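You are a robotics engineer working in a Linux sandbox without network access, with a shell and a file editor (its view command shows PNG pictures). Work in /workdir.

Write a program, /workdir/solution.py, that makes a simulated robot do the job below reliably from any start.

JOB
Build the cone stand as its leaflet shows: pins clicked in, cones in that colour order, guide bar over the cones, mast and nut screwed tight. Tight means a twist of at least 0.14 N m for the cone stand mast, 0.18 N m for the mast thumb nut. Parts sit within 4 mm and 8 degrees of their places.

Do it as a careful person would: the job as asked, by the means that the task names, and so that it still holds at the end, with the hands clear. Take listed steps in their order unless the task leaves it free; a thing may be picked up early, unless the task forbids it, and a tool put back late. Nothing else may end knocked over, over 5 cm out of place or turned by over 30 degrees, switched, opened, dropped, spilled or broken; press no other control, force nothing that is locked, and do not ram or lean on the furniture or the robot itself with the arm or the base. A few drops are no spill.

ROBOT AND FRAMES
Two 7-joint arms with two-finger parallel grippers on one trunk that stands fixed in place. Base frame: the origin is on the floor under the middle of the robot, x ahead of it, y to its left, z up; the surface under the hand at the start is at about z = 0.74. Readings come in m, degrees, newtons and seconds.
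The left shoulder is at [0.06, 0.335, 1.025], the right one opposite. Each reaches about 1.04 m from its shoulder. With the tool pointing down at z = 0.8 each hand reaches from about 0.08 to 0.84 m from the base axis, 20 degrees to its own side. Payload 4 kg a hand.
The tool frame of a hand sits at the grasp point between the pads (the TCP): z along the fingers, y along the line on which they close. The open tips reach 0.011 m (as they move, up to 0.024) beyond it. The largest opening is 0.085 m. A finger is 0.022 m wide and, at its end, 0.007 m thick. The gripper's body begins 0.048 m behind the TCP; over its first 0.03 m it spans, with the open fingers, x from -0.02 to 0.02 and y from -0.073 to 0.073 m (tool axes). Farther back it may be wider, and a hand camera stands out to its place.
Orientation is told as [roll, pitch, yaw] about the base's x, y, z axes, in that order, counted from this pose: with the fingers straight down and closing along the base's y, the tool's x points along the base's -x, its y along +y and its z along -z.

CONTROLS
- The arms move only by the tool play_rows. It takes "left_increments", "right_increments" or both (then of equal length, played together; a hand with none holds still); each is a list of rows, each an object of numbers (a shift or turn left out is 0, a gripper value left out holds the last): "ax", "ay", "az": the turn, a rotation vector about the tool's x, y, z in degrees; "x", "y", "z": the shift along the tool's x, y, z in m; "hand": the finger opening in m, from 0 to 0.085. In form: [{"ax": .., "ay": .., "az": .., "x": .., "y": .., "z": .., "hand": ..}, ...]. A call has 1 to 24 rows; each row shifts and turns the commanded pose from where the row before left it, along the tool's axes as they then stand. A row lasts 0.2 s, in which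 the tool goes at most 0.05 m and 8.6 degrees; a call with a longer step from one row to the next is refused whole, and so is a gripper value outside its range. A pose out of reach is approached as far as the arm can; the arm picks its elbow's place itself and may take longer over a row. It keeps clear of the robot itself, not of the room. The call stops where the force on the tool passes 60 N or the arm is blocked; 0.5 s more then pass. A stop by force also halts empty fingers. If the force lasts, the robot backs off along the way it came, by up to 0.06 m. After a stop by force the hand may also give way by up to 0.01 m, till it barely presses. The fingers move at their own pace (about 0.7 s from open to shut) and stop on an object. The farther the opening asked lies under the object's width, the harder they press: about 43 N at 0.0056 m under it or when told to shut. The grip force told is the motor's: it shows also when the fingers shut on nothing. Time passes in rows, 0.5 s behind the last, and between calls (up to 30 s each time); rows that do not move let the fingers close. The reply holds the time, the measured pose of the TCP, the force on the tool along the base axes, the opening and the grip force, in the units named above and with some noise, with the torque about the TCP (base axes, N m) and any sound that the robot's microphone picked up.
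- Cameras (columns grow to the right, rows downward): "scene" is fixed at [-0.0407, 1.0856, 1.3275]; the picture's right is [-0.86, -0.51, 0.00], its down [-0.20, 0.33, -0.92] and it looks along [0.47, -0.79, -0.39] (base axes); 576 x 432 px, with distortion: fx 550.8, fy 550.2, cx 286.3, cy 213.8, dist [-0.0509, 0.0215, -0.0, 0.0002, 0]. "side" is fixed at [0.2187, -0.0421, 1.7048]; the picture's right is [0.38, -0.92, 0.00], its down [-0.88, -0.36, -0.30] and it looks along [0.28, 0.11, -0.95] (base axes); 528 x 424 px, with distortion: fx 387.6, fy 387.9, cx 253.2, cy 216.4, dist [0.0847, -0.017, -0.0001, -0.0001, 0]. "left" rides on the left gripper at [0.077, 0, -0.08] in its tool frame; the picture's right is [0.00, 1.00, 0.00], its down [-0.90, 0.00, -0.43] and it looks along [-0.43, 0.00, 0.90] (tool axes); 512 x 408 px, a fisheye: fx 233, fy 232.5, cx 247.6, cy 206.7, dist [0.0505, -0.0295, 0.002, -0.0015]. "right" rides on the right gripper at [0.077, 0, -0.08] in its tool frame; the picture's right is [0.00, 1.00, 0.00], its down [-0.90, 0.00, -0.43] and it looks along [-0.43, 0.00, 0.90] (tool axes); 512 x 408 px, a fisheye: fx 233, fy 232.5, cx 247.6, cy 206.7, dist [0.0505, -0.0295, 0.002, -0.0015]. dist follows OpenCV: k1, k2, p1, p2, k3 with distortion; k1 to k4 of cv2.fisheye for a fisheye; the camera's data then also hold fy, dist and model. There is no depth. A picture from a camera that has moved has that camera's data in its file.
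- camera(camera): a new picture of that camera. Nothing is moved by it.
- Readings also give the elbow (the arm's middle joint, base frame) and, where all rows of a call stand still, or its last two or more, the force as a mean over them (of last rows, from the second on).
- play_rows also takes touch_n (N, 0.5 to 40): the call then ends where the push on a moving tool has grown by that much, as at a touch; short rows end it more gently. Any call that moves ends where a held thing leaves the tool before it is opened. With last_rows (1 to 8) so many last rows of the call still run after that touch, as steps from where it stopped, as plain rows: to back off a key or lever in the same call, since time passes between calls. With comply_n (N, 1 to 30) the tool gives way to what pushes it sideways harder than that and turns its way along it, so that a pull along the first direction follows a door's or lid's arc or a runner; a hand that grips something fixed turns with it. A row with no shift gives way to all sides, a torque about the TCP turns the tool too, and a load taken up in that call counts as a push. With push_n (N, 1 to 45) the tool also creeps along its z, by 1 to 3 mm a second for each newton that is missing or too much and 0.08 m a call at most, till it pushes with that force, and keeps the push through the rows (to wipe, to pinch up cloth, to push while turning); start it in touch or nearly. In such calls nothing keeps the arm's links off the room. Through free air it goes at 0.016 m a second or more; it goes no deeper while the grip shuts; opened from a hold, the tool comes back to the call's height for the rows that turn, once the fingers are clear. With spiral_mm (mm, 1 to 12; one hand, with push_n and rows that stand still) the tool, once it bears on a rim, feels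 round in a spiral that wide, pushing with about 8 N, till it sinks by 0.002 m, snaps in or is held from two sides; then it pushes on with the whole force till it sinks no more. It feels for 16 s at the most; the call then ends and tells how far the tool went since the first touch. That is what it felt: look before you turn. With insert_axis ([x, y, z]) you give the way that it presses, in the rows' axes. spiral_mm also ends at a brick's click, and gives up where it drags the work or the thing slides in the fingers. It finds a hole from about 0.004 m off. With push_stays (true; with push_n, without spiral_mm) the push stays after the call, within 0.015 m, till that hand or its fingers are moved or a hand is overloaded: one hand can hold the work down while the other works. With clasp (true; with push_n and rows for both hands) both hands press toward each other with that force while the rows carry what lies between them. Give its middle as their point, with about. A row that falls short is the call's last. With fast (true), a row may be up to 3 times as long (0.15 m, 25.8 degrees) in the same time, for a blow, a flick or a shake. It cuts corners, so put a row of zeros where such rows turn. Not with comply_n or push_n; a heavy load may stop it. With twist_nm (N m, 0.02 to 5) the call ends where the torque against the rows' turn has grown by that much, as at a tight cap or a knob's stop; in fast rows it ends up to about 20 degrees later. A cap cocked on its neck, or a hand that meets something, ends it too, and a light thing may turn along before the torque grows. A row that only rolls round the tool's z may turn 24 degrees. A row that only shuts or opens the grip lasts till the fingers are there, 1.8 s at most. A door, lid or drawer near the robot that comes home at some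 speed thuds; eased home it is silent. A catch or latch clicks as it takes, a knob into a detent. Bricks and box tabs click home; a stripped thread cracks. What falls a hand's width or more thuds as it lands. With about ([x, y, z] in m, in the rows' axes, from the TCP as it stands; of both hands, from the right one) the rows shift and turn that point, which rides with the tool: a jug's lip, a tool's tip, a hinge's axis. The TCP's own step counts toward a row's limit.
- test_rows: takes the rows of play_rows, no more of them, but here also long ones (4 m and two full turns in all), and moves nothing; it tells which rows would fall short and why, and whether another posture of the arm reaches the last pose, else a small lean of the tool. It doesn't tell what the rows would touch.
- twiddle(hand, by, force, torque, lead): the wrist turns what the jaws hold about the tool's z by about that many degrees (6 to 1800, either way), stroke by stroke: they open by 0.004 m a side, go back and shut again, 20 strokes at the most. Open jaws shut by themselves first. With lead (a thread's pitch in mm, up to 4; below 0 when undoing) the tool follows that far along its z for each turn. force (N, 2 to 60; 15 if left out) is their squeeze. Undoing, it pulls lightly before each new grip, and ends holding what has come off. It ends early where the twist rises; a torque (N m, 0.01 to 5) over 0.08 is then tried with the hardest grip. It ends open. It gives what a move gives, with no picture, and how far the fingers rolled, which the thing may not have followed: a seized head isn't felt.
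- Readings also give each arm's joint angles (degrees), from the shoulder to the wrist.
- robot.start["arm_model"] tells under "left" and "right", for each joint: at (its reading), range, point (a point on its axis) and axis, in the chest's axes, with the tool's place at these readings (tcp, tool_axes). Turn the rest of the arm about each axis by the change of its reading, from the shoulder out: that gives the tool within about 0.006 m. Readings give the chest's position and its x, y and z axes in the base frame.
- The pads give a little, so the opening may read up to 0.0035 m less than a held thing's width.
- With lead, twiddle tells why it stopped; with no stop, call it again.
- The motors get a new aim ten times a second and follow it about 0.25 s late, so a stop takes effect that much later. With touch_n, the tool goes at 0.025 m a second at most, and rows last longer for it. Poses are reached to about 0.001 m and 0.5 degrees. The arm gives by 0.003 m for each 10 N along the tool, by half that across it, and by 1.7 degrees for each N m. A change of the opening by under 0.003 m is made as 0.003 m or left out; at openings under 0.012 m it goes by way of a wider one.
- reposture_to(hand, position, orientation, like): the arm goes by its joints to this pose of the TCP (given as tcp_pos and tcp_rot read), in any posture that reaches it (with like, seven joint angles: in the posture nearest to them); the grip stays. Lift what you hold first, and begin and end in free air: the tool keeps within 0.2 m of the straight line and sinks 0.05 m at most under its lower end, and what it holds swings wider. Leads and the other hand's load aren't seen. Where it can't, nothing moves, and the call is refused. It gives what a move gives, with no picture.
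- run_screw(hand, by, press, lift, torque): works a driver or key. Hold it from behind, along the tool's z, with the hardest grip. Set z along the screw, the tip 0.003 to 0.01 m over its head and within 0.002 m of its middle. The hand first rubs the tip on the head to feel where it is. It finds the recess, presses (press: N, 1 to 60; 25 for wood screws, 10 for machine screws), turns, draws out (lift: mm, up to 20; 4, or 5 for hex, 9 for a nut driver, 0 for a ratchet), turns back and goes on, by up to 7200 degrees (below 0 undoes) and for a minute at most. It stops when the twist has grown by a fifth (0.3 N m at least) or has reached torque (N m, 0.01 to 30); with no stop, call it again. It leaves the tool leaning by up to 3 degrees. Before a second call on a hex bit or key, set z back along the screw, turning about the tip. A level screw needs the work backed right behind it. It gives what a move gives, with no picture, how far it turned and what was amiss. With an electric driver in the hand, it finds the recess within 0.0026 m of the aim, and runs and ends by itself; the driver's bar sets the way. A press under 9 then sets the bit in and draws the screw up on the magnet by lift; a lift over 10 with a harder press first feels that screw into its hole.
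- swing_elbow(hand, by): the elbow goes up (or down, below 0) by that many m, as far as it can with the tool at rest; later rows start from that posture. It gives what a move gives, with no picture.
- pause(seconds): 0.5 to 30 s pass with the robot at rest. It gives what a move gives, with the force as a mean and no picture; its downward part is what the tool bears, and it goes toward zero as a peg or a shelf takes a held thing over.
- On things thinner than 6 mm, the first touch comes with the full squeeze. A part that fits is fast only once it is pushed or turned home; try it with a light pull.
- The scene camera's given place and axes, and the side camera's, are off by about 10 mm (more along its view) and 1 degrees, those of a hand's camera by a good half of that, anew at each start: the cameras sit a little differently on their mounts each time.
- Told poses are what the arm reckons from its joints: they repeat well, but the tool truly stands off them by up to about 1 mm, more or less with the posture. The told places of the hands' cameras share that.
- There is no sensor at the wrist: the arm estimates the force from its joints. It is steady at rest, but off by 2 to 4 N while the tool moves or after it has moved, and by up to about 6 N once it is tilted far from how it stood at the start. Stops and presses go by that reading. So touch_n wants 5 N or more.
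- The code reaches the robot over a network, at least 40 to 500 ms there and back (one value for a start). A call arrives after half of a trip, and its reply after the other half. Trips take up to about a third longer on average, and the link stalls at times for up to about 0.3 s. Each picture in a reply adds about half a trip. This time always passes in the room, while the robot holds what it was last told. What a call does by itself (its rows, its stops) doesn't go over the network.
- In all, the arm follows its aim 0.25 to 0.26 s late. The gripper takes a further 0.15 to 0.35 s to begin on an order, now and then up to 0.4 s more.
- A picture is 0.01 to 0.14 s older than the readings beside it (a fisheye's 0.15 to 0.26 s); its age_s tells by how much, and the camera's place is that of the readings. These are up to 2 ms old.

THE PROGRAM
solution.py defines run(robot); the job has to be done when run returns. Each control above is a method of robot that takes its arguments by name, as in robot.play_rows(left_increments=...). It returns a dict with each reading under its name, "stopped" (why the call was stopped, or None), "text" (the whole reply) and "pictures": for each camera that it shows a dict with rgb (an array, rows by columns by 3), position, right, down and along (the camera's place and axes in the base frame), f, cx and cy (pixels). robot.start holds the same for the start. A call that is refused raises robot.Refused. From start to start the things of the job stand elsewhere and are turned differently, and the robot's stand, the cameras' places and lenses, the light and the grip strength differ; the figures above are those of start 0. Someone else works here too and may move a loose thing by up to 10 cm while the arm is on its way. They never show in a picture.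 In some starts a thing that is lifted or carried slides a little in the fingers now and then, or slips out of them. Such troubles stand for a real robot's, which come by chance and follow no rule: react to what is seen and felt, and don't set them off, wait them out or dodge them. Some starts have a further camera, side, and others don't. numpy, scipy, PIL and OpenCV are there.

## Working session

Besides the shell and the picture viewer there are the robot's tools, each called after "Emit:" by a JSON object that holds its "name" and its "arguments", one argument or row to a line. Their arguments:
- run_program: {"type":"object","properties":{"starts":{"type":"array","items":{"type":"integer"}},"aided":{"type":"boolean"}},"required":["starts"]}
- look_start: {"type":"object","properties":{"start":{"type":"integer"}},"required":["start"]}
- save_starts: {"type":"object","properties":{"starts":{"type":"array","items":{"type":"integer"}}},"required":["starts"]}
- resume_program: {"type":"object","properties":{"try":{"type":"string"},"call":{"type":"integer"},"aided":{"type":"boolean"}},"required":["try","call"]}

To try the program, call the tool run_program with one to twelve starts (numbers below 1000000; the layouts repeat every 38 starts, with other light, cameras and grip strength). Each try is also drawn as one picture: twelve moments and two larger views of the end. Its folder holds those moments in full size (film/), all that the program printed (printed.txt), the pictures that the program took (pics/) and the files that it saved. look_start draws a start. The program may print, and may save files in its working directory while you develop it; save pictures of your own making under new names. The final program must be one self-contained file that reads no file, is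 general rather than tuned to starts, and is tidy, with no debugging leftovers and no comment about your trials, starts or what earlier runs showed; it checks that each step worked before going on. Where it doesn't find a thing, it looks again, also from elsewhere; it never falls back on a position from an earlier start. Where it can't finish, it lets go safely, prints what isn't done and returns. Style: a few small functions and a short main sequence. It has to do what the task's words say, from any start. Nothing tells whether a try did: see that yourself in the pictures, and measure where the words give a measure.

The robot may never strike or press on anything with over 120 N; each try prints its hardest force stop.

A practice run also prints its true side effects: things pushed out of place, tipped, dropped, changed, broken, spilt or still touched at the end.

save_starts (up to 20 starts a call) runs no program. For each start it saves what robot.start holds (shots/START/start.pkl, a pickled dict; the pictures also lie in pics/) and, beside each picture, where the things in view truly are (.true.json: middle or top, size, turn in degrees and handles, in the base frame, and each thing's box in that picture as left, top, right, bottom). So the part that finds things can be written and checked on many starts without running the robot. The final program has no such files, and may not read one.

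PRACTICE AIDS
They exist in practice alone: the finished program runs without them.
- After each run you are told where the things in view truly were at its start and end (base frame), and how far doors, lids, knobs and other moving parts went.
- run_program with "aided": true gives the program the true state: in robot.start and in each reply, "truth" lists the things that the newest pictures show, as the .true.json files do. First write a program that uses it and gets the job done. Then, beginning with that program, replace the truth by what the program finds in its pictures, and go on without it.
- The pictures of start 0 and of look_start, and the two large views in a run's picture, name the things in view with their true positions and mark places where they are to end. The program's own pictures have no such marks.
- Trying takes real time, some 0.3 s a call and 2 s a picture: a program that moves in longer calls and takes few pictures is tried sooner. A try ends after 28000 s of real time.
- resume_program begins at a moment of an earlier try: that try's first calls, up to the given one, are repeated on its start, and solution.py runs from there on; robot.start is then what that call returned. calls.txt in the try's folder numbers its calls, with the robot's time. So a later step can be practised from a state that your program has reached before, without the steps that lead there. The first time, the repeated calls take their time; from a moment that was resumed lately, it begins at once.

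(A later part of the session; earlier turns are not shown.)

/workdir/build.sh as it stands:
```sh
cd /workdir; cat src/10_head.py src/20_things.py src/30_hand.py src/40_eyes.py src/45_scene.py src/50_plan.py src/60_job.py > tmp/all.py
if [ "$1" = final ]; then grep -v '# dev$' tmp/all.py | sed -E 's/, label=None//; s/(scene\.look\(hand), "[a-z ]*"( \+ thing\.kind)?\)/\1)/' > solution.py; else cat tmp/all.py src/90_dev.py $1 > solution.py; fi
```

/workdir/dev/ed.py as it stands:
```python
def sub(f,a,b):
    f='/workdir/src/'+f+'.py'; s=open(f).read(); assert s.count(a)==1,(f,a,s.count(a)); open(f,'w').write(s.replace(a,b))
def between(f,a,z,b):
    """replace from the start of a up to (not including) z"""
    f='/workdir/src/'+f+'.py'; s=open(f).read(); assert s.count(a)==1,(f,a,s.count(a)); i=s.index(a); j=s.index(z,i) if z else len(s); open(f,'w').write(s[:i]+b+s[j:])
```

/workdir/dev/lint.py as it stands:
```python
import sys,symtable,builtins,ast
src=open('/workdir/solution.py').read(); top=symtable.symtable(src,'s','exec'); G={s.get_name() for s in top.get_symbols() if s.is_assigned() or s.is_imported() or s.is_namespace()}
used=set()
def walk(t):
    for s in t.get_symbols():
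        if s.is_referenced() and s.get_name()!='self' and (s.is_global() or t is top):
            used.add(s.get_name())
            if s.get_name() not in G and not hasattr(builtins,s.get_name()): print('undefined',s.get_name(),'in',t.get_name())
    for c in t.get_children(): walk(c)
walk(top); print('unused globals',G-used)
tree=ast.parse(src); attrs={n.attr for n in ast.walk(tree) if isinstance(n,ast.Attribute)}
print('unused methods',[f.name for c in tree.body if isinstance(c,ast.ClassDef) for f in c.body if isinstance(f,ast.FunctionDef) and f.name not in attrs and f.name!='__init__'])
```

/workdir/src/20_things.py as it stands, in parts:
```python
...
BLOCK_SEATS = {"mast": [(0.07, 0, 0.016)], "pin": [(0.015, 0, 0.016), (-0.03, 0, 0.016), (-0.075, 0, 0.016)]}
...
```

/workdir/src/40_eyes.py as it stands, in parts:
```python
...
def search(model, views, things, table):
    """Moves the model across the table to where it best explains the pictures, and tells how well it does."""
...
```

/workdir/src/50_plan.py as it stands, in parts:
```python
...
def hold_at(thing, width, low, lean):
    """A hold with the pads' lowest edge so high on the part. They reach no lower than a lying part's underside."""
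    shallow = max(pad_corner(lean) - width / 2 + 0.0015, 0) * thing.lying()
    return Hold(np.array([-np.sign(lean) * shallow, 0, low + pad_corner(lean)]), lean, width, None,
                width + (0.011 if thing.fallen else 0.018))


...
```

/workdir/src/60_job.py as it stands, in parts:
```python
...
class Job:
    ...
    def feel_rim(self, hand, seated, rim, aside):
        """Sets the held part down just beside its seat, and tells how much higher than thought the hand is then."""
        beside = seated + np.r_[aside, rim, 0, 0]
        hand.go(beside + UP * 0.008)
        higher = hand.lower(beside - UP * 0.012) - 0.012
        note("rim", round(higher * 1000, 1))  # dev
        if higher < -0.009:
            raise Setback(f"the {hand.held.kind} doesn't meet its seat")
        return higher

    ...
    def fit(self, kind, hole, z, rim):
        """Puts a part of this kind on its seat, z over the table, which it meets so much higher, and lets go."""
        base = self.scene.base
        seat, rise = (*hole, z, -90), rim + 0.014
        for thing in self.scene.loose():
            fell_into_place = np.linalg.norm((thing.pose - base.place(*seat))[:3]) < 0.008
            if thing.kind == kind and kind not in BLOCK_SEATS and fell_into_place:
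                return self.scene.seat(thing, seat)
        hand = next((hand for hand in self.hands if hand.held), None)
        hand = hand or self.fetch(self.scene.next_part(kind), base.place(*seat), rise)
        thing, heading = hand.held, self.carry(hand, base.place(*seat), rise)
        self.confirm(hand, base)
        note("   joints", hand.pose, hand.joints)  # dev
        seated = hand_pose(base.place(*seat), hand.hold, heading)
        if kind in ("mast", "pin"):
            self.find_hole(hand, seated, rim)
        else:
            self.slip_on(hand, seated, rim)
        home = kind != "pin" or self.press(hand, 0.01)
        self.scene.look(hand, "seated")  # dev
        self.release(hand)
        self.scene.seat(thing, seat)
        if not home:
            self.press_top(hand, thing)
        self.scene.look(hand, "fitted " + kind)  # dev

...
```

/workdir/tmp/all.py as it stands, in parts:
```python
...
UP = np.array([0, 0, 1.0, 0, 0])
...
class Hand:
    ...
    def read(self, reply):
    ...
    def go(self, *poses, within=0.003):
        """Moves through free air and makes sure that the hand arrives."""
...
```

```bash
cd /workdir; sed -n 1,32p runs/043_start118/log.txt | cut -c1-200; echo ...; sed -n 69,78p runs/043_start118/log.txt | cut -c1-200;  sed -n 113,150p runs/043_start118/log.txt | cut -c1-200; echo; echo ==== 042; sed -n 18,45p runs/042_start118/log.txt | cut -c1-200
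```

```text
[43] UNTWIST left [-71.5, 33.2, -64.2, 70.5, 14.9, 96.4, 102.0]
[43]    -> [-28.5, 14.8, 0.1, 78.8, 0.0, 86.4, 28.4] [ 0.43  0.53  1.09  0.2  -0.1 ]
[61]    stock []
[61]    stock []
[61]    candidate base False 0.59 0.92 [  0.671   0.296   0.74  104.36   -0.   ] [0.2, -0.3, -179.6]
[61]    ends base [np.float64(-0.43426690631887355), np.float64(-0.9983330960108615)]
[61]    candidate block False 0.41 0.71 [  0.646   0.115   0.74  178.146   0.   ] [0.5, -1.5, -179.9]
[61]    ends block [np.float64(-0.06957152386178682), np.float64(-1.317606192778147)]
[61]    candidate print False 0.2 0.6 [  0.773   0.149   0.74  358.826  60.3  ] None
[61]    order {'orange': array([0.511, 0.   , 0.128]), 'teal': array([0.   , 0.386, 0.   ]), 'pink': array([0.093, 0.   , 0.658])}
[61]    candidate orange False 0.42 0.71 [ 0.611 -0.102  0.74   1.8   -0.   ] [0.1, -0.6]
[61]    candidate teal False 0.33 0.59 [ 0.535 -0.154  0.74   0.183 -0.   ] [-0.2, -0.4]
[61]    candidate pink False 0.41 0.74 [ 0.454 -0.126  0.74  -4.608  0.   ] [-0.9, -0.5]
[61]    candidate holder False 0.48 0.65 [ 0.713 -0.062  0.74   0.734  0.   ] [-0.1, -1.6]
[61]    candidate holder False 0.44 0.68 [ 0.478  0.052  0.74   0.464 -0.   ] [-0.6, -1.6]
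[61]    candidate holder False 0.42 0.73 [ 0.39   0.153  0.74   0.35  -0.   ] [-0.2, -0.1]
[61]    candidate bar False 0.29 0.74 [  0.442   0.356   0.74  294.989   0.   ] [-0.4, -0.1, -0.0]
[61]    candidate nut False 0.26 0.61 [ 0.43   0.221  0.74  -0.001  0.   ] [-0.0, -0.1]
[61] stock [('base', [0.2, -0.3, 0.4]), ('block', [0.5, -1.5, 0.1]), ('leaflet', [0.8, -1.2, 0.8]), ('orange', [0.1, -0.6]), ('teal', [-0.2, -0.4]), ('pink', [-0.9, -0.5]), ('holder', [-0.1, -1.6]), (
[111] mounts [[ 0.508  0.435 -0.864  1.089  0.067 13.16 ]
 [-0.506  0.044 -0.014  1.309 -4.188 13.858]] ('orange', 'teal', 'pink')
[111] plan mast 3.4 left 0.063 -40 90.0 [-42.3, 15.5, -18.7, 78.9, 4.8, 86.0, 24.0]
[126] v18 confirm mast
[126]    see block True 76 0.96 [-0.638  0.168 -0.     0.29  -0.   ] [-0.4, -1.3, 0.5]
[127] v19 confirm mast
[127]    see block True 77 0.96 [-0.304  0.087 -0.     0.127 -0.   ] [-0.3, -1.3, 0.4]
[140] v20 gripped mast: off [ 1.4  0.3 -0. ] tilt 0 w 0.0096
[142] v21 lifted mast: off [  1.6  -0.  -15.3] tilt 0 w 0.0096
[145] v22 confirm base mast: off [  1.5   0.3 -15.7] tilt 0 w 0.0096
[145]    see base True 84 0.88 [ 0.048  1.195 -0.     0.108 -0.   ] [-0.4, 0.6, 0.5]
[145]    joints [  0.708   0.305   0.833 110.193 -40.1  ] [-21.3, 55.9, -9.8, 70.6, -39.0, 57.1, -71.4]
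[145] rim 10.5
...
[145] spiral [-4.887  1.388 -0.319] stopped in row 2 (left hand): it sank and bears again, or is held from two sides; the commanded pose is now the measured one
[145] SETBACK the mast doesn't find its hole [[-21.0, 56.0, -7.9, 71.6, -41.7, 57.9, -68.7], [-45.9, 16.6, -24.7, 78.0, 6.9, 86.8, 22.1]]
[280]    stock []
[280]    stock [('pin', 426, 0.38), ('pin', 471, 0.37), ('pin', 499, 0.44)]
[280] stock [('base', [0.0, -0.2, -0.2]), ('block', [0.4, -0.1, -0.0]), ('leaflet', None), ('orange', [0.8, -0.1]), ('teal', [-0.6, -0.4]), ('pink', [-0.6, 0.1]), ('holder', [-0.1, -1.2]), ('holder', 
[288] v28 confirm base mast: off [ -0.1  -0.5 -14.3] tilt 1 w 0.0096
[288]    see base True 87 0.85 [ 0.37   1.278 -0.     0.252  0.   ] [0.4, 1.1, 0.0]
[288]    joints [  0.703   0.307   0.833 109.935 -40.2  ] [-20.5, 55.5, -7.2, 71.2, -41.2, 58.5, -69.7]
[288] rim 4.6
[288] peck 0 [ 1.173 -0.29   3.694]
[288] peck 35 [-2.402  2.72   4.294]
[288] spiral [ 0.621 -0.342 -0.979] None
[288] SETBACK the mast doesn't find its hole [[-19.6, 56.6, -5.4, 70.8, -42.9, 58.9, -67.5], [-62.5, 21.4, -50.8, 77.8, 16.2, 88.2, 13.6]]
[427] UNTWIST right [-74.8, 41.8, -82.6, 70.4, 26.9, 100.3, 90.8]
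[427]    -> [-28.6, 14.8, 0.1, 78.9, 0.0, 86.4, 28.7] [ 0.43 -0.53  1.09  0.1  -0.1 ]
[446]    stock []
[446]    stock [('pin', 404, 0.41), ('pin', 475, 0.37), ('pin', 499, 0.4)]
[446] stock [('base', [-0.6, 0.5, 0.4]), ('block', [0.5, -0.2, -0.2]), ('leaflet', None), ('orange', [0.9, 0.0]), ('teal', [-0.2, -0.3]), ('pink', [-0.7, 0.2]), ('holder', [-0.1, -1.0]), ('holder', [-
[456] v34 lowering mast: off [13.2  0.5 -6.1] tilt 91 w 0.0096
[456] set down 1.2
[461] v35 fitted down base(0.668,0.296,0.74 y-76 t0) mast(0.52,-0.012,0.73 y-87 t91)
[504] UNTWIST right [-73.8, 38.1, -75.4, 70.4, 22.2, 98.6, 95.4]
[504]    -> [-29.6, 14.9, -1.8, 78.8, 0.6, 86.4, 28.0] [ 0.431 -0.529  1.09   0.1   -0.1  ]
[522]    stock []
[522]    stock []
[522]    candidate mast True 0.22 0.59 [ 0.634 -0.01   0.753  1.62  90.938] ('L', [0.6, -1.6, 0.6], 'tilt', 91)
[522]    candidate mast True 0.37 0.18 [ 0.61 -0.01  0.73 -2.77 -0.77] ('L', [91.8, 1.6, 91.6], 'tilt', 91)
[522]    candidate mast True 0.09 0.17 [  0.613  -0.01    0.733 -10.343   6.051] ('L', [81.2, 3.9, 94.6], 'tilt', 91)
[522]    candidate mast True 0.07 0.1 [ 0.525  0.43   0.743 -0.165  4.034] ('L', [-3.2, 442.0, 105.1], 'tilt', 91)
[522]    candidate mast True 0.07 0.12 [ 0.663  0.438  0.744  0.328 -3.156] ('L', [149.4, 449.8, 105.6], 'tilt', 91)
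[550] UNTWIST left [-72.4, 35.4, -82.8, 77.0, 35.4, 96.6, 73.1]
[550]    -> [-28.2, 14.9, 0.1, 78.8, 0.2, 86.4, 28.6] [ 0.43   0.53   1.09  -0.201 -0.2  ]
[583] UNTWIST right [-72.8, 38.3, -87.9, 77.0, 38.7, 98.8, 67.5]
[583]    -> [-28.3, 14.7, 0.5, 79.0, -0.2, 86.4, 28.9] [ 0.43 -0.53  1.09  0.1  -0.  ]
[597]    fallen mast [0.587 0.067] [ 0.634 -0.011  0.754  1.23  91.022] ('L', [0.7, -1.1, 1.2], 'tilt', 91)
[597] stock [('base', [-0.3, -0.5, 0.4]), ('block', [0.0, -1.2, 0.2]), ('leaflet', [0.8, -1.2, 0.8]), ('orange', [0.5, -0.3]), ('teal', [-0.3, -0.6]), ('pink', [-0.4, -0.1]), ('holder', [-0.6, -0.8]),
[597] plan mast 0.9 left 0.06 55 -178.7696368420192 [-27.9, 14.6, 1.1, 79.1, -0.6, 86.1, 29.3]
[612] v54 confirm mast
[612]    see mast True 129 0.6 [-1.019 -0.279  0.     0.36  -0.   ] ('L', [-0.3, -2.1, 1.2], 'tilt', 91)
[615] v55 confirm mast
[615]    see mast True 132 0.37 [-1.15  -0.297  0.     0.121  0.   ] ('L', [-0.4, -1.6, 1.2], 'tilt', 91)
[620] v56 gripped mast: off [ 0.7 -0.1 -1.2] tilt 91 w 0.01
[623] v57 lifted mast: off [ 0.7 -0.3 -1.5] tilt 92 w 0.01
[630] v58 confirm base mast: off [0.4 0.5 1.1] tilt 0 w 0.01
[630]    see base True 53 0.98 [ 0.338  1.627  0.     0.359 -0.   ] [-0.0, 1.1, 0.7]
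[630]    joints [  0.702   0.317   0.83  -80.147  55.4  ] [-39.7, 75.8, -48.1, 56.0, -8.9, 67.2, 103.4]
[630] rim -0.9
[630] peck 0 [-0.379  0.517 -4.869]

==== 042
[60]    candidate nut False 0.27 0.63 [0.43  0.221 0.74  0.039 0.   ] [0.2, -0.3]
[60] stock [('base', [0.1, -0.2, 0.4]), ('block', [0.6, -1.3, 0.2]), ('leaflet', [1.2, -0.5, 0.7]), ('orange', [0.5, -0.8]), ('teal', [0.0, -0.6]), ('pink', [-0.6, -0.4]), ('holder', [0.1, -1.4]), ('h
[110] mounts [[ 0.533  0.428 -0.85   1.104  0.13  13.269]
 [-0.495  0.033  0.007  1.242 -4.046 14.082]] ('orange', 'teal', 'pink')
[110] plan mast 3.4 left 0.063 -40 90.0 [-42.5, 15.8, -18.6, 78.7, 4.6, 86.1, 24.4]
[124] v18 confirm mast
[124]    see block True 77 0.94 [-0.975  0.03  -0.     0.155 -0.   ] [-0.6, -1.4, 0.4]
[125] v19 confirm mast
[125]    see block True 77 0.95 [-0.548 -0.025 -0.     0.134 -0.   ] [-0.4, -1.4, 0.4]
[139] v20 gripped mast: off [ 1.5 -0.2 -0. ] tilt 0 w 0.0096
[141] v21 lifted mast: off [ 1.7 -0.6 -0.2] tilt 1 w 0.0096
[144] v22 confirm base mast: off [1.6 0.6 0.3] tilt 0 w 0.0096
[144]    see base True 85 0.93 [ 0.109  0.534 -0.     0.082 -0.   ] [-0.3, 0.1, 0.5]
[144]    joints [  0.707   0.305   0.834 110.291 -39.5  ] [-21.1, 55.5, -9.9, 70.8, -38.2, 56.8, -72.3]
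[144] rim 0.0
[144] peck 0 [-0.086  0.795 -0.114]
[144] peck 1 [-0.333 -0.802 -4.9  ]
[154] v23 seated mast: off [ 1.5 -0.  -0.1] tilt 0 w 0.0096
[157] v24 fitted mast base(0.671,0.296,0.74 y-76 t0) mast(0.707,0.306,0.751 y-72 t0)
[157] strokes left 0 140.0 -140.0 [-19.4, 45.0, -7.0, 58.8, -36.0, 75.3, -86.4]
[166] v25 confirm mast
[166]    see base True 115 0.94 [ 0.409  0.33  -0.    -0.198 -0.   ] [-0.0, 0.0, 0.2]
[166]   stroke 280 280 0.0176 36.2 [-0.26, 0.33, -0.17] False False [-11.2, 58.9, -50.3, 39.1, 41.3, 92.9, 122.5]
[166]   stroke 561 280 0.0172 35.7 [-0.1, 0.15, -0.1] False False [-10.9, 59.0, -49.8, 38.5, 40.9, 93.3, 122.8]
[166]   stroke 841 280 0.0172 35.9 [-0.43, 0.12, -0.14] False False [-8.9, 57.0, -40.1, 39.0, 32.9, 91.1, 125.2]
[166]   stroke 1015 174 0.0176 35.7 [0.08, 0.28, -0.1] True False [-1.7, 53.1, -12.8, 40.1, 10.6, 87.5, 27.5]
[166]   stroke 1100 85 0.0176 36.4 [-0.53, 0.02, -0.11] True False [2.7, 52.9, 1.9, 39.5, -1.4, 87.9, -57.0]
[166]   stroke 1153 53 0.0172 35.7 [-0.38, 0.15, 0.17] True False [3.9, 52.8, 5.7, 39.7, -4.5, 88.0, -87.1]
```

```bash
cd /workdir; cat > dev/slides.py <<'E'
import re,glob
for f in sorted(glob.glob('/workdir/runs/0[34]*_start*/log.txt')):
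    last=None
    for l in open(f):
        m=re.search(r'v\d+ (gripped|lifted|confirm base|seated) (\w+): off \[([^\]]*)\] tilt (\S+)',l)
        if m:
            off=[float(x) for x in m.group(3).split()]
            if m.group(1)=='gripped': last=(off,m.group(4)); shown=False
            elif last and m.group(1)!='seated' and not shown:
                d=[a-b for a,b in zip(off,last[0])]
                if abs(d[2])>2.5 or abs(d[0])>4 or abs(d[1])>4:
                    print(f.split('/')[-2],m.group(1),m.group(2),[round(x,1) for x in d],last[1],m.group(4)); shown=True
E
./py slides.py; cat src/50_plan.py | sed -n 1,110p
```

```text
037_start88 lifted holder [0.4, 0.2, -3.0] 0 0
038_start93 confirm base pin [0.0, 0.0, 11.1] 0 3
040_start110 confirm base teal [-0.5, 0.1, -3.9] 0 0
042_start112 lifted teal [-0.4, 0.3, -3.6] 0 0
042_start120 confirm base pin [1.1, -0.3, -13.2] 0 1
043_start118 lifted mast [0.2, -0.3, -15.3] 0 0
# ---------------------------------------------------------------- planning

TRAVEL = 0.87  # height of the fingertips over all loose parts


def clearance(poses, balls, things):
    """Least distance from the balls, carried along to each pose, to the things."""
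    centres = poses[..., None, :3] + balls[:, :3] @ np.swapaxes(tool_axes(poses), -1, -2)
    least = np.full(poses.shape[:-1], 0.06)
    for thing in things:
        span = 0.11 + 2 * abs(thing.slabs[:, :4]).max() + thing.height * thing.lying()
        low = centres[..., 2] - balls[:, 3] < thing.top() + 0.06
        near = low & (abs(centres[..., :2] - thing.pose[:2]).max(-1) < span)
        distances = np.ones(near.shape)
        distances[near] = thing.distance(centres[near])
        least = np.minimum(least, (distances - balls[:, 3]).min(-1))
    return least


def laden_balls(pose, opening, thing):
    """Balls that fill a hand at this pose and cover the thing that it carries, if any."""
    load = thing.world(thing.skin()) if thing else np.zeros((0, 3))
    return np.r_[hand_balls(opening), np.c_[(load - pose[:3]) @ tool_axes(pose), np.full(len(load), 0.002)]]


def crowding(clear):
    return (np.maximum(0.04 - clear, 0) / 0.12) ** 2


def waypoints(hand, ends):
    """Poses within the arm's reach by way of which it might go from one end to the other."""
    random = np.random.default_rng(0)
    poses = [end + UP * rise for end in ends for rise in (0.02, 0.04, 0.08, 0.13, 0.2, 0.26)]
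    poses += [end + np.r_[random.uniform([-0.2, -0.15, 0], [0.06, 0.15, 0.25]) * spread, 0, 0]
              for end in ends for spread in [0.4, 1, 1] * 20]
    poses += [np.r_[hand.shoulder[:2] * [1, 0.6] + [ahead, 0], 1.1, end[3], end[4] * share]
              for end in ends for ahead in (0.36, 0.5) for share in (0, 1)]
    return np.array(poses)[hand.strain(np.array(poses)) < 1]


def route(hand, start, goal, balls, things):
    """Poses that lead to the goal, short and well clear of the things; None if there is no way."""
    nodes, things = np.r_[[start, goal], waypoints(hand, (start, goal))], [*things, TABLE_TOP]
    room = clearance(nodes, balls, things)
    least, usable = min(0.008, room[:2].min() - 0.002), (room > 0.01) | (np.arange(len(nodes)) < 2)
    nodes, room = nodes[usable], room[usable]
    lengths = np.linalg.norm((nodes[:, None] - nodes) * [1, 1, 1, 0.002, 0.003], axis=-1)
    guesses = lengths + 0.05 + 3 * (crowding(room[:, None]) + crowding(room))
    costs = np.full(lengths.shape, np.nan)
    for tries in range(300):
        total, before = dijkstra(np.where(np.isnan(costs), guesses * (1 + tries / 40), costs), indices=0,
                                 return_predecessors=True)
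        if total[1] > 1000:
            break
        path = [1]
        while path[0] != 0:
            path.insert(0, before[path[0]])
        legs = [(a, b) for a, b in zip(path, path[1:]) if np.isnan(costs[a, b])]
        if not legs:
            return nodes[path[1:]]
        for a, b in legs:
            poses = np.linspace(nodes[a], nodes[b], int(lengths[a, b] / 0.012) + 3)[1:-1]
            clear = clearance(poses, balls, things)
            blocked = clear.min() < least or hand.strain(poses).max() > max(hand.strain(nodes[a]), 1) + 0.01
            costs[a, b] = 1000 * blocked + lengths[a, b] + 0.05 + crowding(clear).sum()
            if blocked:
                like = np.exp(-(lengths[a][:, None] ** 2 + lengths[b] ** 2) / 0.1 ** 2)
                guesses += 0.15 * like
    return None


def pad_corner(lean):
    """How far the lowest corner of a leaning pad lies under the middle of its end."""
    return 0.011 * (abs(np.cos(np.radians(lean))) + abs(np.sin(np.radians(lean))))


def hold_at(thing, width, low, lean):
    """A hold with the pads' lowest edge so high on the part. They reach no lower than a lying part's underside."""
    shallow = max(pad_corner(lean) - width / 2 + 0.0015, 0) * thing.lying()
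    return Hold(np.array([-np.sign(lean) * shallow, 0, low + pad_corner(lean)]), lean, width, None,
                width + (0.011 if thing.fallen else 0.018))


def bar_hold(on_stem, lean, turn):
    """A hold on the guide bar's hub or stem."""
    ahead, width = (0.033 * np.cos(np.radians(turn)), 0.012) if on_stem else (0, 0.021)
    return Hold(np.array([ahead, 0, 0.001 + pad_corner(lean)]), lean, width, turn, width + 0.018)


def hand_pose(pose, hold, heading):
    """Where a hand with this hold and heading is while the part has the given pose."""
    tilt = pose[4] * np.cos(np.radians(pose[3] - heading))
    x, y, z = pose[:3] + axes(heading, tilt) @ hold.offset
    return np.array([x, y, max(z, TABLE + 0.001 + pad_corner(hold.lean + tilt)), heading, hold.lean + tilt])


def over(thing, pose):
    """How far a hand at this pose has to rise to be clear of the thing between its fingers."""
    return thing.top() + pad_corner(pose[4]) + 0.01 - pose[2]


def rate_headings(hand, thing, hold, rise, things):
    """Headings at which the hand can hold the thing and rise from there, each with a cost."""
    if hold.turn is not None:
        headings = (thing.pose[3] + hold.turn) % 360 + np.array([-360, 0])
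    elif thing.lying():
        headings = thing.pose[3] % 180 + np.array([-360, -180, 0, 180])
    else:
        headings = np.arange(-240, 241, 10.0)
    poses = np.array([hand_pose(thing.pose, hold, heading) for heading in headings])
```

```bash
cd /workdir; cp -r src old/src_ctx8a; cat > dev/e81.py <<'E'
from ed import *
sub('60_job','''        hand.go(beside + UP * 0.008)
        higher''','''        hand.go(np.r_[beside[:2], hand.pose[2], beside[3:]])
        higher''')
sub('60_job','''        seat, rise = (*hole, z, -90), rim + 0.014
''','''        seat, rise = (*hole, z, -90), rim + (0.024 if kind in BLOCK_SEATS else 0.014)  # a stud may slide in the grip
''')
E
./py e81.py; sh build.sh; grep -n "rise = \|seat, rise" src/60_job.py; cat runs/043_start118/calls.txt | sed -n 95,135p | cut -c1-150; cat dev/mkres.py; cat dev/sum.sh
```

```text
297:        seat, rise = (*hole, z, -90), rim + (0.024 if kind in BLOCK_SEATS else 0.014)  # a stud may slide in the grip
95 154.0 s play_rows
96 155.1 s play_rows
97 155.9 s play_rows
98 157.0 s play_rows
99 157.8 s play_rows
100 158.6 s play_rows
101 159.3 s play_rows
102 160.5 s play_rows
103 161.2 s play_rows
104 162.0 s play_rows
105 162.7 s play_rows
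106 163.9 s play_rows
107 164.8 s play_rows
108 165.6 s play_rows
109 166.7 s play_rows
110 167.4 s play_rows
111 168.6 s play_rows
112 169.4 s play_rows
113 170.1 s play_rows
114 170.9 s play_rows
115 172.0 s play_rows
116 172.8 s play_rows
117 173.9 s play_rows
118 174.7 s play_rows
119 175.8 s play_rows
120 176.5 s play_rows
121 177.3 s play_rows
122 178.1 s play_rows
123 179.2 s play_rows
124 180.0 s play_rows
125 181.1 s play_rows
126 182.0 s play_rows
127 182.8 s play_rows
128 183.5 s play_rows
129 184.7 s play_rows
130 185.5 s play_rows
131 186.3 s play_rows
132 187.4 s play_rows
133 188.2 s play_rows
134 189.4 s play_rows
135 190.1 s play_rows
from vl import *
# mkres.py RUN n "step name" : harness that goes on from the state saved with view n
run,n,first=sys.argv[1],int(sys.argv[2]),sys.argv[3]
v=load(f'/workdir/runs/{run}/v{n:03d}.pkl'); v0=load(f'/workdir/runs/{run}/v018.pkl')
base=Thing('base',v['things'][0][1]); blk=Thing('block',v['things'][1][1])
rows=[(p.tolist(),s,((base if s=='base' else blk).local(p[:3]).tolist() if s else None),h[1].tolist(),bool(l)) for (k,p,s),h,l in zip(v['things'],v0['things'],v['lost'])]
open('/workdir/dev/x_res.py','w').write(f'''

# ---- dev harness: go on from a saved state
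_steps = steps
def steps(job):
    S = job.scene
    for m, v in zip(S.mounts, {v['mounts'].tolist()}): m[:] = v
    for t, (p, s, loc, home, lost) in zip(S.things, {rows}):
        t.pose, t.home, t.lost = np.array(p), np.array(home), lost and not s
        t.seat = s and ((S.base, (*loc, -90)) if s == "base" else (S.block, tuple(loc)))
        t.fallen = t.lying()
    on = False
    if any(t.lost for t in S.things) or {len(sys.argv)>4}: yield "looking", job.survey
    for s in _steps(job):
        on = on or s[0] == {first!r}
        if on: yield s
''')
# sum.sh RUNPREFIX : short summary of logs
for d in /workdir/runs/$1*; do echo "== $(basename $d) $(tail -1 $d/calls.txt | cut -d' ' -f1-3) pecks=$(grep -c '] peck' $d/log.txt) spirals=$(grep -c '] spiral' $d/log.txt) untw=$(grep -c UNTWIST $d/log.txt) $(tail -n2 $d/printed.txt | cut -c1-200)"; grep -E 'SETBACK|HELD UP|STOPPED|relay| fallen|opening|set down' $d/log.txt | sed -E 's/ \[\[.*//; s/np.float64//g; s/([0-9]\.[0-9]{2})[0-9]{4,}/\1/g' | cut -c1-170 | head -${2:-12}; done
```

```bash
cd /workdir; sed -n 110,240p src/50_plan.py; cat src/45_scene.py
```

```text
    poses = np.array([hand_pose(thing.pose, hold, heading) for heading in headings])
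    rise = max(rise, over(thing, poses[0]))
    columns = poses[:, None] + spaced(0, rise, 0.02)[:, None] * UP
    strain = hand.strain(columns).max(1)
    usable = (strain < 1) & (-52 < poses[:, 4]) & (poses[:, 4] < 70)
    columns, balls = columns[usable], hand_balls(hold.opening)
    clear = np.min([clearance(columns, balls, things), clearance(columns, balls[PAD_BALLS:], [thing]) + 0.01,
                    clearance(columns, balls[PAD_BALLS:], [TABLE_TOP]) * 2], axis=(0, 2))
    costs = (np.maximum(0.025 - clear, 0) / 0.008) ** 2 + 1.5 * strain[usable] ** 8
    return headings[usable], np.where(clear > (0 if thing.fallen else 0.004), costs, np.inf)


def holds(thing):
    """The ways to hold a thing as it stands or lies, each with a cost."""
    if thing.kind == "bar":
        return [(cost + 3 * on_stem, bar_hold(on_stem, lean, turn))
                for lean, cost in LEANS.items() for on_stem in range(1 + thing.fallen) for turn in (0, 180)]
    leans = STEEP_LEANS if thing.lying() else {-40: 0, 55: 4} if thing.kind == "mast" else LEANS
    return [(cost + 1.5 * rank, hold_at(thing, width, low, lean)) for lean, cost in leans.items()
            for rank, (width, low) in enumerate((LYING_GRIPS if thing.lying() else GRIPS)[thing.kind])]


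def grasps(hands, thing, others, tried=()):
    """Yields each (least cost, hand, hold, headings, their costs) with which the thing can be taken, best first."""
    options = [(cost + 3 * tried.count((hand, hold.lean)), hand, hold) for cost, hold in holds(thing) for hand in hands]
    for least, hand, hold in sorted(options, key=lambda option: option[0]):
        headings, costs = rate_headings(hand, thing, hold, 0.04, others)
        if (costs < np.inf).any():
            yield least, hand, hold, headings, least + costs


def plan_transfer(thing, takes, goal, rise, others):
    """The best (cost, hand, hold, heading) of the grasps to take the thing to the goal; cost inf if there is none."""
    plans = []
    for least, hand, hold, headings, costs in takes:
        if sum(plan[0] < least for plan in plans) > 2:
            break
        puts, put_costs = rate_headings(hand, Thing(thing.kind, goal), hold, rise, others)
        costs = costs[:, None] + put_costs + abs(headings[:, None] - puts) / 200
        if (costs < np.inf).any():
            i, j = np.unravel_index(costs.argmin(), costs.shape)
            plans.append((costs.min(), hand, hold, headings[i], hand_pose(goal, hold, puts[j]) + rise * UP))
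    for cost, hand, hold, heading, end in sorted(plans, key=lambda plan: plan[0])[:6]:
        start = hand_pose(thing.pose, hold, heading)
        if route(hand, start + 0.04 * UP, end, laden_balls(start, hold.width, thing), others) is not None:
            return cost, hand, hold, heading
    return np.inf, None, None, None


def free_spots(thing, attitude, others):
    """Poses with this (z, heading, lean) at empty places among the kit's parts, the roomiest and handiest first."""
    hull = cv2.convexHull(np.float32([other.home[:2] for other in [thing, *others] if other.kind != "leaflet"]))
    skin = Thing(thing.kind, (0, 0, *attitude)).world(thing.skin())
    corners = skin[np.r_[skin.argmin(0)[:2], skin.argmax(0)[:2]], :2]
    spots = np.array([(x, y, 0, 0, 0) for x in np.arange(0.3, 0.9, 0.02) for y in np.arange(-0.5, 0.5, 0.02)
                      if all(cv2.pointPolygonTest(hull, (x + dx, y + dy), True) > -0.04 for dx, dy in corners)])
    room = clearance(spots, np.c_[skin * [1, -1, -1], np.zeros(len(skin))], others)
    chosen = []
    for i in np.argsort(np.linalg.norm(spots[:, :2] - (0.55, 0), axis=1) - 4 * room):
        if room[i] > 0.02 and all(np.linalg.norm(spots[i, :2] - spot[:2]) > 0.055 for spot in chosen):
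            chosen.append(spots[i] + (0, 0, *attitude))
    return chosen


def plan_relay(hands, thing, takes, goal, rise, others):
    """A good (cost, spot, plan to there) to take a thing to the goal by way of a spot on the table.

    A fallen thing may be stood up there, or only be turned so that it can be stood up next.
    """
    best, stands = (np.inf, None, None), thing.kind not in BLOCK_SEATS
    if not takes:
        return best
    spots = free_spots(thing, (TABLE, goal[3], 0), others)[:14] if stands else []
    if thing.lying():
        z, lean = LYING[thing.kind]
        turned = [free_spots(thing, (TABLE + z, heading, lean), others)[:5] for heading in range(0, 360, 45)]
        spots += [row[rank] for rank in range(5) for row in turned if rank < len(row)]
    for number, spot in enumerate(spots):
        there = Thing(thing.kind, spot)
        first = plan_transfer(thing, takes, spot, 0.06, others)
        if first[0] < best[0]:
            stand_next = stands and there.lying()
            ahead = (np.r_[spot[:2], TABLE, 0, 0], 0.06) if stand_next else (goal, rise)
            onward = plan_transfer(there, grasps(hands, there, others), *ahead, others)[0] + 15 * stand_next
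            best = min(best, (first[0] + onward, spot, first[1:]), key=lambda relay: relay[0])
        if best[0] < min(take[4].min() for take in takes) + 2 + number:
            break
    return best


def push_stroke(hands, thing, way, length, others):
    """The best (hand, start, end) for shut fingers that push a thing so far along this way; None if there is none."""
    points, balls, across = thing.world(core(thing.slabs)), hand_balls(0), np.cross(UP[:3], way)
    middle, strokes = points.mean(0), []
    behind = ((middle - points) @ way)[abs((middle - points) @ across) < 0.02].max() + 0.022
    down, along = spaced(0.06, 0, 0.015)[:, None] * UP, spaced(0, length + 0.02, 0.01)[:, None] * np.r_[way, 0, 0]
    for hand, lean, aside in product(hands, (0, 20, 35, 50), (0, 0.007, -0.007)):
        x, y, z = middle - way * behind + across * aside
        z = max(z - 0.01, points[:, 2].min() - 0.001, TABLE + 0.002) + pad_corner(lean)
        starts = np.array([(x, y, z, heading, lean) for heading in hand.bearing(middle) + np.arange(-150, 151, 15)])
        paths = starts[:, None] + np.r_[down, along, along[-1] + down]
        paths = paths[hand.strain(paths).max(1) < 1]
        rooms = np.c_[clearance(paths, balls, others), clearance(paths[:, :len(down)], balls, [thing]),
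                      clearance(paths, balls[PAD_BALLS:], [TABLE_TOP])].min(1)
        strokes += [(min(room, 0.006) - abs(aside) / 3 - lean / 3e4, hand, path[len(down)], path[-1])
                    for room, path in zip(rooms, paths) if room > 0.001]
    return max(strokes, key=lambda stroke: stroke[0])[1:] if strokes else None


def plan_push(hands, thing, others):
    """A stroke that pushes a fallen thing, which no hand can take where it is, to a place where one can."""
    points = thing.world(core(thing.slabs))
    for length, turn in product((0.025, 0.05, 0.08, 0.12), (0, 180, 90, -90, 30, -30, 150, -150, 60, -60, 120, -120)):
        way = axes(thing.pose[3] + turn)[:, 0]
        swept = points + spaced(0.005, length, 0.005)[:, None, None] * way
        moved = Thing(thing.kind, thing.pose + np.r_[way * length, 0, 0])
        if all(other.distance(swept).min() > 0 for other in others) and next(grasps(hands, moved, others), None):
            stroke = push_stroke(hands, thing, way, length, others)
            if stroke:
                return stroke
    return None


# ---------------------------------------------------------------- keeping track

class Scene:
    """What is known of the things on the table."""

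    def __init__(self, robot, hands):
        self.robot, self.mounts = robot, [hand.mount for hand in hands]
        self.things = [Thing(kind) for kind in ("base", "block", "leaflet", *COLOURS, *["holder"] * 3, "bar", "nut")]
        self.base, self.block, self.leaflet = self.things[:3]
        self.things += [Thing(kind, seat=(self.block, seat)) for kind, seats in BLOCK_SEATS.items() for seat in seats]
        self.table, self.cone_order = 0, COLOURS

    def look(self, hand, label=None):
        hand.play([{}])
        reply = self.robot.camera(camera=hand.name)
        record(self, hand, reply, label)  # dev
        return View(hand, reply["pictures"][hand.name])

    def known(self, but=None):
        return [thing for thing in self.things if thing is not but and not thing.root().lost]

    def loose(self):
        return [thing for thing in self.known(but=self.leaflet) if not thing.seat and not thing.held]

    def fitted(self, kind):
        return next(thing for thing in self.things if thing.kind == kind and thing.root() is self.base)

    def next_part(self, kind):
        """The part of this kind to fit next: one that has fallen, else the nearest."""
        return min((thing for thing in self.known() if thing.kind == kind and thing.root() is not self.base),
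                   key=lambda thing: np.linalg.norm(thing.pose[:2] - self.base.pose[:2] * [0.6, 1]) - thing.fallen)

    def seat(self, thing, seat):
        thing.seat, thing.fallen = (self.base, seat), False
        self.settle()

    def settle(self):
        for thing in self.things:
            if thing.seat:
                thing.pose = thing.seat[0].place(*thing.seat[1])

    def candidate(self, kind, views, z=0, lean=0, fallen=False):
        """The likeliest thing of this kind that isn't known yet, and what share of its outline is seen."""
        known, table, tried = self.known(), self.table, []
        for _ in range(4):
            thing = Thing(kind, (0, 0, TABLE + z, 0, lean))
            thing.fallen = fallen
            score = search(thing, views, known + [entry[2] for entry in tried], table)
            table = table * (np.linalg.norm(GRID - thing.pose[:2], axis=-1) > 0.012)
            if fallen:
                prop_up(thing, views)
            _, (share,) = adjust([thing], views, known, (10, 6, 4, 3, 2), self.mounts if not known else ())
            tried.append((score, share, thing))
            note("   candidate", kind, fallen, round(score, 2), round(share, 2), thing.pose, error(thing))  # dev
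            if share > 0.5 and score > 0.12:
                break
        score, share, thing = max(tried, key=lambda entry: entry[0] * entry[1])
        return share * (share > 0.35 and score > 0.08), thing

    def read_leaflet(self, views):
        """Finds the leaflet by its two dark pictures, and reads the order of the cones from it."""
        share, found = self.candidate("print", views, lean=LEAFLET_LEAN)
        spots = found.world(np.array(DRAWN_CONES))
        like = {colour: glance(views, spots, lambda colours: likeness(colours, colour)) for colour in COLOURS}
        note("   order", like)  # dev
        self.cone_order = max(permutations(COLOURS),
                              key=lambda order: sum(like[colour][i] for i, colour in enumerate(order)))
        found.pose[4] = 0
        return share, found

    def right_way_round(self, thing, views):
        """Tells the ends of the base by its holes and those of the block by the mast's dark foot."""
        marks = [(*hole, 0.016) for hole in (MAST_HOLE, *PIN_HOLES)] if thing is self.base else [(0.07, 0, 0.04)]
        light = [glance(views, thing.world(np.multiply(marks, [way, way, 1])), lambda colours: colours[..., 2]).mean()
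                 for way in (1, -1)]
        note("   ends", thing.kind, light)  # dev
        thing.pose[3] += 180 * (light[1] < light[0])

    def whereabouts(self, thing, views):
        """The best find for a part that was seen before: it may have been moved, or have fallen anywhere."""
        finds = [(0, None)]
        if thing.kind not in BLOCK_SEATS:
            share, found = self.candidate(thing.kind, views)
            found.fallen = share < 0.55
            finds.append((1.15 * share, found))
        if finds[-1][0] < 0.8:
            finds += [self.candidate(thing.kind, views, *attitude, fallen=True) for attitude in ATTITUDES[thing.kind]]
        return max(finds, key=lambda find: find[0])

    def locate(self, thing, views):
        if thing is self.leaflet:
            share, found = self.read_leaflet(views)
        elif thing.home is not None and thing.kind in ATTITUDES:
            share, found = self.whereabouts(thing, views)
        else:
            share, found = self.candidate(thing.kind, views)
        if not share:
            return
        before, thing.pose, thing.fallen, thing.lost = thing.pose, found.pose, found.fallen, False
        if thing in (self.base, self.block) and thing.home is None:
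            self.right_way_round(thing, views)
        elif thing in (self.base, self.block):
            thing.pose[3] = before[3] + (thing.pose[3] - before[3] + 90) % 180 - 90
        self.settle()
        for found in self.known():
            found.home = found.pose.copy() if found.home is None else found.home

    def missed(self, things, views):
        """Measures the things anew, and tells which of them are not where they should be seen."""
        counts, shares = adjust(things, views, self.known(), (3, 2)) if things else ([], [])
        note("   stock", [(t.kind, int(c), round(float(s), 2)) for t, c, s in zip(things, counts, shares) if s < 0.5])  # dev
        self.settle()
        return [thing for thing, count, share in zip(things, counts, shares) if count > 30 and share < 0.27]

    def take_stock(self, views):
        """Finds whatever is not where it was, and tells what couldn't be found."""
        self.table = np.maximum(self.table, table_top(views))
        for thing in self.missed(self.loose(), views):
            thing.lost = True
        for thing in self.missed([thing for thing in self.known() if thing.seat and thing.root() is self.block], views):
            thing.seat, thing.lost = None, True
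        for thing in self.things:
            if thing.lost and not thing.seat:
                self.locate(thing, views)
        return [thing for thing in self.things if thing.lost and not thing.seat]

    def calibrate(self, views):
        adjust(self.loose(), views, self.known(), (4, 3, 2, 2), self.mounts)
        self.settle()

    def measure_fallen(self, thing, close, far):
        """Fits a fallen thing either way round, and keeps the way that suits the pictures and how it was laid."""
        views = close if len(close) > 3 else close + far
        ways, shares = [thing.pose, thing.flipped()][:1 + thing.lying()], []
        for thing.pose in ways:
            _, (share,) = adjust([thing], views, self.known(), (6, 4, 3, 2, 2))
            shares.append(share + 0.15 * thing.laid @ axes(*thing.pose[3:])[:, 2])
        thing.pose = ways[np.argmax(shares)]
        note("   fallen", thing.kind, np.array(shares), thing.pose, error(thing))  # dev

    def confirm(self, view, target):
        """Measures the target anew, trusting one picture little for small shifts, and tells what isn't where it was."""
        near = [thing for thing in self.loose() if np.linalg.norm(thing.pose[:3] - view.picture["position"]) < 0.42]
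        before = [thing.pose.copy() for thing in near]
        counts, shares = adjust(near, [view], self.known(), (5, 3, 2)) if near else ([], [])
        for thing, pose, count, share in zip(near, before, counts, shares):
            thing.lost = count > 30 and share < 0.15
            if thing is target or (share < 0.35 and count > 20): note("   see", thing.kind, thing is target, count, round(share, 2), (thing.pose - pose) * [1e3, 1e3, 1e3, 1, 1], error(thing))  # dev
            shift, seen = thing.pose - pose, thing is target and not thing.fallen and count >= 15 and share >= 0.3
            thing.pose = pose + seen * shift * np.clip(np.linalg.norm(shift[:2]) / 0.006, 0.3, 1)
        self.settle()
        return [thing for thing in near if thing.lost]
```

```bash
cd /workdir; sed -n 62,88p runs/043_start118/calls.txt | cut -c1-100; ./py mkres.py 043_start118 19 "setting the mast in"; cat >> dev/x_res.py <<'E'

_steps2 = steps
def steps(job):
    for s in _steps2(job):
        if s[0] == "setting the mast in":
            hand = job.hands[0]
            mast = next(t for t in job.scene.things if t.kind == "mast")
            hold = hold_at(mast, 0.010, 0.048, -40)
            hand.held, hand.hold = mast, hold
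            mast.seat, mast.held = None, True
            hand.read(hand.reply)
            yield s
        elif s[0] == "screwing the mast tight":
            yield s
            return
E
cat dev/x_res.py | cut -c1-200; cat build.sh
```

```text
62 110.7 s camera
63 119.3 s play_rows
64 122.6 s play_rows
65 123.4 s play_rows
66 124.7 s play_rows
67 125.5 s play_rows
68 125.6 s camera
69 126.5 s play_rows
70 127.3 s play_rows
71 127.3 s camera
72 132.9 s play_rows
73 136.3 s play_rows
74 137.0 s play_rows
75 137.8 s play_rows
76 139.0 s play_rows
77 139.7 s play_rows
78 139.8 s camera
79 140.9 s play_rows
80 141.8 s play_rows
81 142.5 s play_rows
82 142.6 s camera
83 144.6 s play_rows
84 145.3 s play_rows
85 145.4 s camera
86 146.3 s play_rows
87 147.1 s play_rows
88 147.8 s play_rows


# ---- dev harness: go on from a saved state
_steps = steps
def steps(job):
    S = job.scene
    for m, v in zip(S.mounts, [[0.008919906331783207, 0.007636091375486762, -0.015154391829606286, 0.0010891867564610878, 6.695054392235765e-05, 0.013159930328298625], [-0.008883800068907693, 0.000772
    for t, (p, s, loc, home, lost) in zip(S.things, [([0.6705245313745012, 0.29539990142914285, 0.7399999628287302, 284.38986668903334, 1.4167252993073625e-07], None, None, [0.6705245313745012, 0.2953
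        t.pose, t.home, t.lost = np.array(p), np.array(home), lost and not s
        t.seat = s and ((S.base, (*loc, -90)) if s == "base" else (S.block, tuple(loc)))
        t.fallen = t.lying()
    on = False
    if any(t.lost for t in S.things) or False: yield "looking", job.survey
    for s in _steps(job):
        on = on or s[0] == 'setting the mast in'
        if on: yield s

_steps2 = steps
def steps(job):
    for s in _steps2(job):
        if s[0] == "setting the mast in":
            hand = job.hands[0]
            mast = next(t for t in job.scene.things if t.kind == "mast")
            hold = hold_at(mast, 0.010, 0.048, -40)
            hand.held, hand.hold = mast, hold
            mast.seat, mast.held = None, True
            hand.read(hand.reply)
            yield s
        elif s[0] == "screwing the mast tight":
            yield s
            return
cd /workdir; cat src/10_head.py src/20_things.py src/30_hand.py src/40_eyes.py src/45_scene.py src/50_plan.py src/60_job.py > tmp/all.py
if [ "$1" = final ]; then grep -v '# dev$' tmp/all.py | sed -E 's/, label=None//; s/(scene\.look\(hand), "[a-z ]*"( \+ thing\.kind)?\)/\1)/' > solution.py; else cat tmp/all.py src/90_dev.py $1 > solution.py; fi
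```

```bash
cd /workdir; sh build.sh dev/x_res.py; ./py -c "import ast;ast.parse(open('/workdir/solution.py').read())" 2>&1 | tail -1; python3 -c "import ast;ast.parse(open('/workdir/solution.py').read()); print('ok')"
```

```text
ok
```

Emit:
{"name": "resume_program", "arguments": {
  "try": "043_start118",
  "call": 81,
  "aided": true
}}

```text
start 118: the program ran to its end; ended at 282 s after 72 calls; force stops 0; side effects: none; picture: runs/044_start118/film.png
truly, at the start (base frame, m): cone stand base middle [0.671, 0.296, 0.748], turned -76.0 degrees; cone holder middle [0.39, 0.153, 0.762], turned -179.0 degrees; hemming thread cone middle [0.611, -0.101, 0.789], turned -162.0 degrees; cone holder middle [0.479, 0.054, 0.762], turned 165.0 degrees; hemming thread cone middle [0.535, -0.154, 0.789], turned -91.0 degrees; cone holder middle [0.713, -0.06, 0.762], turned 92.0 degrees; hemming thread cone middle [0.455, -0.126, 0.789], turned 136.0 degrees; thread guide bar middle [0.455, 0.33, 0.746], turned 25.0 degrees; cone stand mast middle [0.715, 0.114, 0.869], turned -92.0 degrees; spool pin middle [0.57, 0.118, 0.796], turned -92.0 degrees; spool pin middle [0.615, 0.117, 0.796], turned -92.0 degrees; spool pin middle [0.66, 0.116, 0.796], turned -92.0 degrees; mast thumb nut middle [0.43, 0.221, 0.747], turned 66.0 degrees; pin block middle [0.645, 0.116, 0.753], turned -92.0 degrees; quilt block frame middle [0.595, 0.535, 0.749], turned -90.0 degrees
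truly, at the end (base frame, m): cone stand base middle [0.671, 0.296, 0.748], turned -76.0 degrees; cone holder middle [0.39, 0.153, 0.762], turned -179.0 degrees; hemming thread cone middle [0.611, -0.101, 0.789], turned -162.0 degrees; cone holder middle [0.479, 0.054, 0.762], turned 165.0 degrees; hemming thread cone middle [0.535, -0.154, 0.789], turned -91.0 degrees; cone holder middle [0.713, -0.06, 0.762], turned 92.0 degrees; hemming thread cone middle [0.455, -0.126, 0.789], turned 136.0 degrees; thread guide bar middle [0.455, 0.33, 0.746], turned 25.0 degrees; cone stand mast middle [0.707, 0.306, 0.859], turned -69.0 degrees; spool pin middle [0.57, 0.118, 0.796], turned -92.0 degrees; spool pin middle [0.615, 0.117, 0.796], turned -92.0 degrees; spool pin middle [0.66, 0.115, 0.796], turned -92.0 degrees; mast thumb nut middle [0.43, 0.221, 0.747], turned 66.0 degrees; quilt block frame middle [0.595, 0.535, 0.749], turned -90.0 degrees; square patch middle [0.495, 0.685, 0.753], turned -90.0 degrees; strip patch middle [0.525, 0.75, 0.753], turned -90.0 degrees
```

```bash
cd /workdir; grep -vE 'candidate' runs/044_start118/log.txt | cut -c1-150 | head -30
```

```text
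[145] v0 confirm base mast: off [  1.6   0.4 -15.3] tilt 0 w 0.0096
[145]    see base True 84 0.89 [-0.011  1.541 -0.     0.157  0.   ] [-0.5, 0.9, 0.5]
[145]    joints [  0.708   0.305   0.843 110.064 -40.1  ] [-21.2, 55.2, -9.6, 70.2, -38.7, 58.2, -72.3]
[145] rim 15.1
[145] peck 0 [-0.342 -0.717 -4.9  ]
[152] v1 seated mast: off [  1.3   0.  -15.2] tilt 0 w 0.0096
[155] v2 fitted mast base(0.671,0.296,0.74 y-76 t0) mast(0.707,0.306,0.751 y-69 t0)
[155] strokes left 0 140.0 -140.0 [-19.4, 44.4, -6.6, 57.5, -36.3, 76.9, -87.2]
[162] v3 confirm mast
[162]    see base True 114 0.92 [ 0.751  0.063 -0.    -0.198 -0.   ] [0.3, -0.1, 0.2]
[162]   stroke 111 111 0.0176 35.6 [-0.11, -0.15, -0.1] True False [-0.3, 53.3, -8.1, 38.5, 6.7, 88.9, -33.4]
[162]   stroke 391 280 0.0176 35.6 [-0.21, 0.29, -0.01] False False [-10.1, 57.6, -44.7, 39.4, 36.7, 91.6, 123.5]
[162]   stroke 671 280 0.0176 35.6 [-0.11, 0.22, -0.14] False False [-9.8, 57.9, -44.3, 38.8, 36.3, 92.0, 123.6]
[162]   stroke 951 280 0.0176 35.7 [-0.23, 0.18, -0.04] False False [-10.9, 59.4, -50.6, 38.4, 41.8, 93.6, 122.6]
[162]   stroke 1232 280 0.0172 36.1 [-0.22, 0.23, -0.15] False False [-9.6, 57.6, -43.0, 39.2, 35.5, 91.4, 124.4]
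[162]   stroke 1400 168 0.0172 35.7 [-0.09, 0.06, -0.08] False False [-10.2, 58.6, -46.8, 38.8, 38.7, 92.6, 11.4]
[162]   stroke 1460 60 0.0176 35.6 [-0.28, 0.31, 0.33] False False [11.5, 54.0, 30.7, 40.7, -24.3, 89.7, -72.5]
[162]   stroke 1467 7 0.0176 35.7 [-0.17, 0.36, -0.4] True False [14.1, 55.2, 40.2, 40.9, -32.1, 91.5, -122.2]
[162]   stroke 1472 5 0.0172 35.1 [0.06, 0.24, -0.31] True False [14.2, 55.1, 40.2, 41.3, -32.1, 91.0, -124.0]
[276] v4 stroke base(0.671,0.296,0.74 y-76 t0) mast(0.707,0.306,0.746 y-69 t0)
```

```bash
cd /workdir; sh build.sh final; ./py lint.py; awk 'length>121' solution.py; grep -nE 'note\(|record\(|# dev|truth|open\(|label' solution.py; wc -l solution.py; grep -n '#' solution.py | cut -c1-170; cp solution.py old/final_a.py
```

```text
unused globals {'run'}
unused methods []
1411 solution.py
38:# ---------------------------------------------------------------- the kit
59:    # The leaflet's two dark red pictures, up its slope and to the left.
67:DRAWN_CONES = [(0.043, 0.121, 0), (0.042, 0.101, 0), (0.038, 0.083, 0)]  # on the leaflet, in the order of PIN_HOLES
69:# The height of the foot and the lean of a part that lies on its side.
74:# Leans of the hand against an upright part, each with a cost. The steep ones serve for fallen parts.
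79:# Places to take a part, best first: its width there and the height of the pads' lowest edge on it.
80:# Studs are taken low, so that they don't pivot in the fingers while they feel for their holes.
126:        self.seat = seat  # the thing that it sits in, and its place there
127:        self.home = None  # where it was first found
128:        self.laid = np.zeros(3)  # the way that its top pointed when a hand put it down
168:# ---------------------------------------------------------------- the hands
170:PAD = 0.012  # from the TCP to the middle of the pad ends
174:# How a hand holds a part: where the pad ends are from its foot (forward, left, up), the hand's lean
175:# while the part is upright, the part's width, the hand's heading less the part's if that matters,
176:# and how wide the jaws open round it.
210:        self.hover = 1.08  # the height at which its last way through free air ended
334:# ---------------------------------------------------------------- seeing
336:# The colour of each kind against the table, in logarithms: red over green, green over blue, least and most brightness.
344:MOUNT_FREEDOM = (0.012, 0.012, 0.012, 0.005, 0.005, 0.015)  # how far a camera may sit off, in radians and metres
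345:RISES = np.arange(0, 0.033, CELL)  # how much higher than on the bare table a fallen thing may lie
602:# ---------------------------------------------------------------- keeping track
749:# ---------------------------------------------------------------- planning
751:TRAVEL = 0.87  # height of the fingertips over all loose parts
981:# ---------------------------------------------------------------- the steps
991:        self.tried = []  # the hands and leans taken so far in this step
992:        self.random, self.aside = np.random.default_rng(0), 0  # to look from elsewhere for what wasn't found
1256:        seat, rise = (*hole, z, -90), rim + (0.024 if kind in BLOCK_SEATS else 0.014)  # a stud may slide in the grip
```

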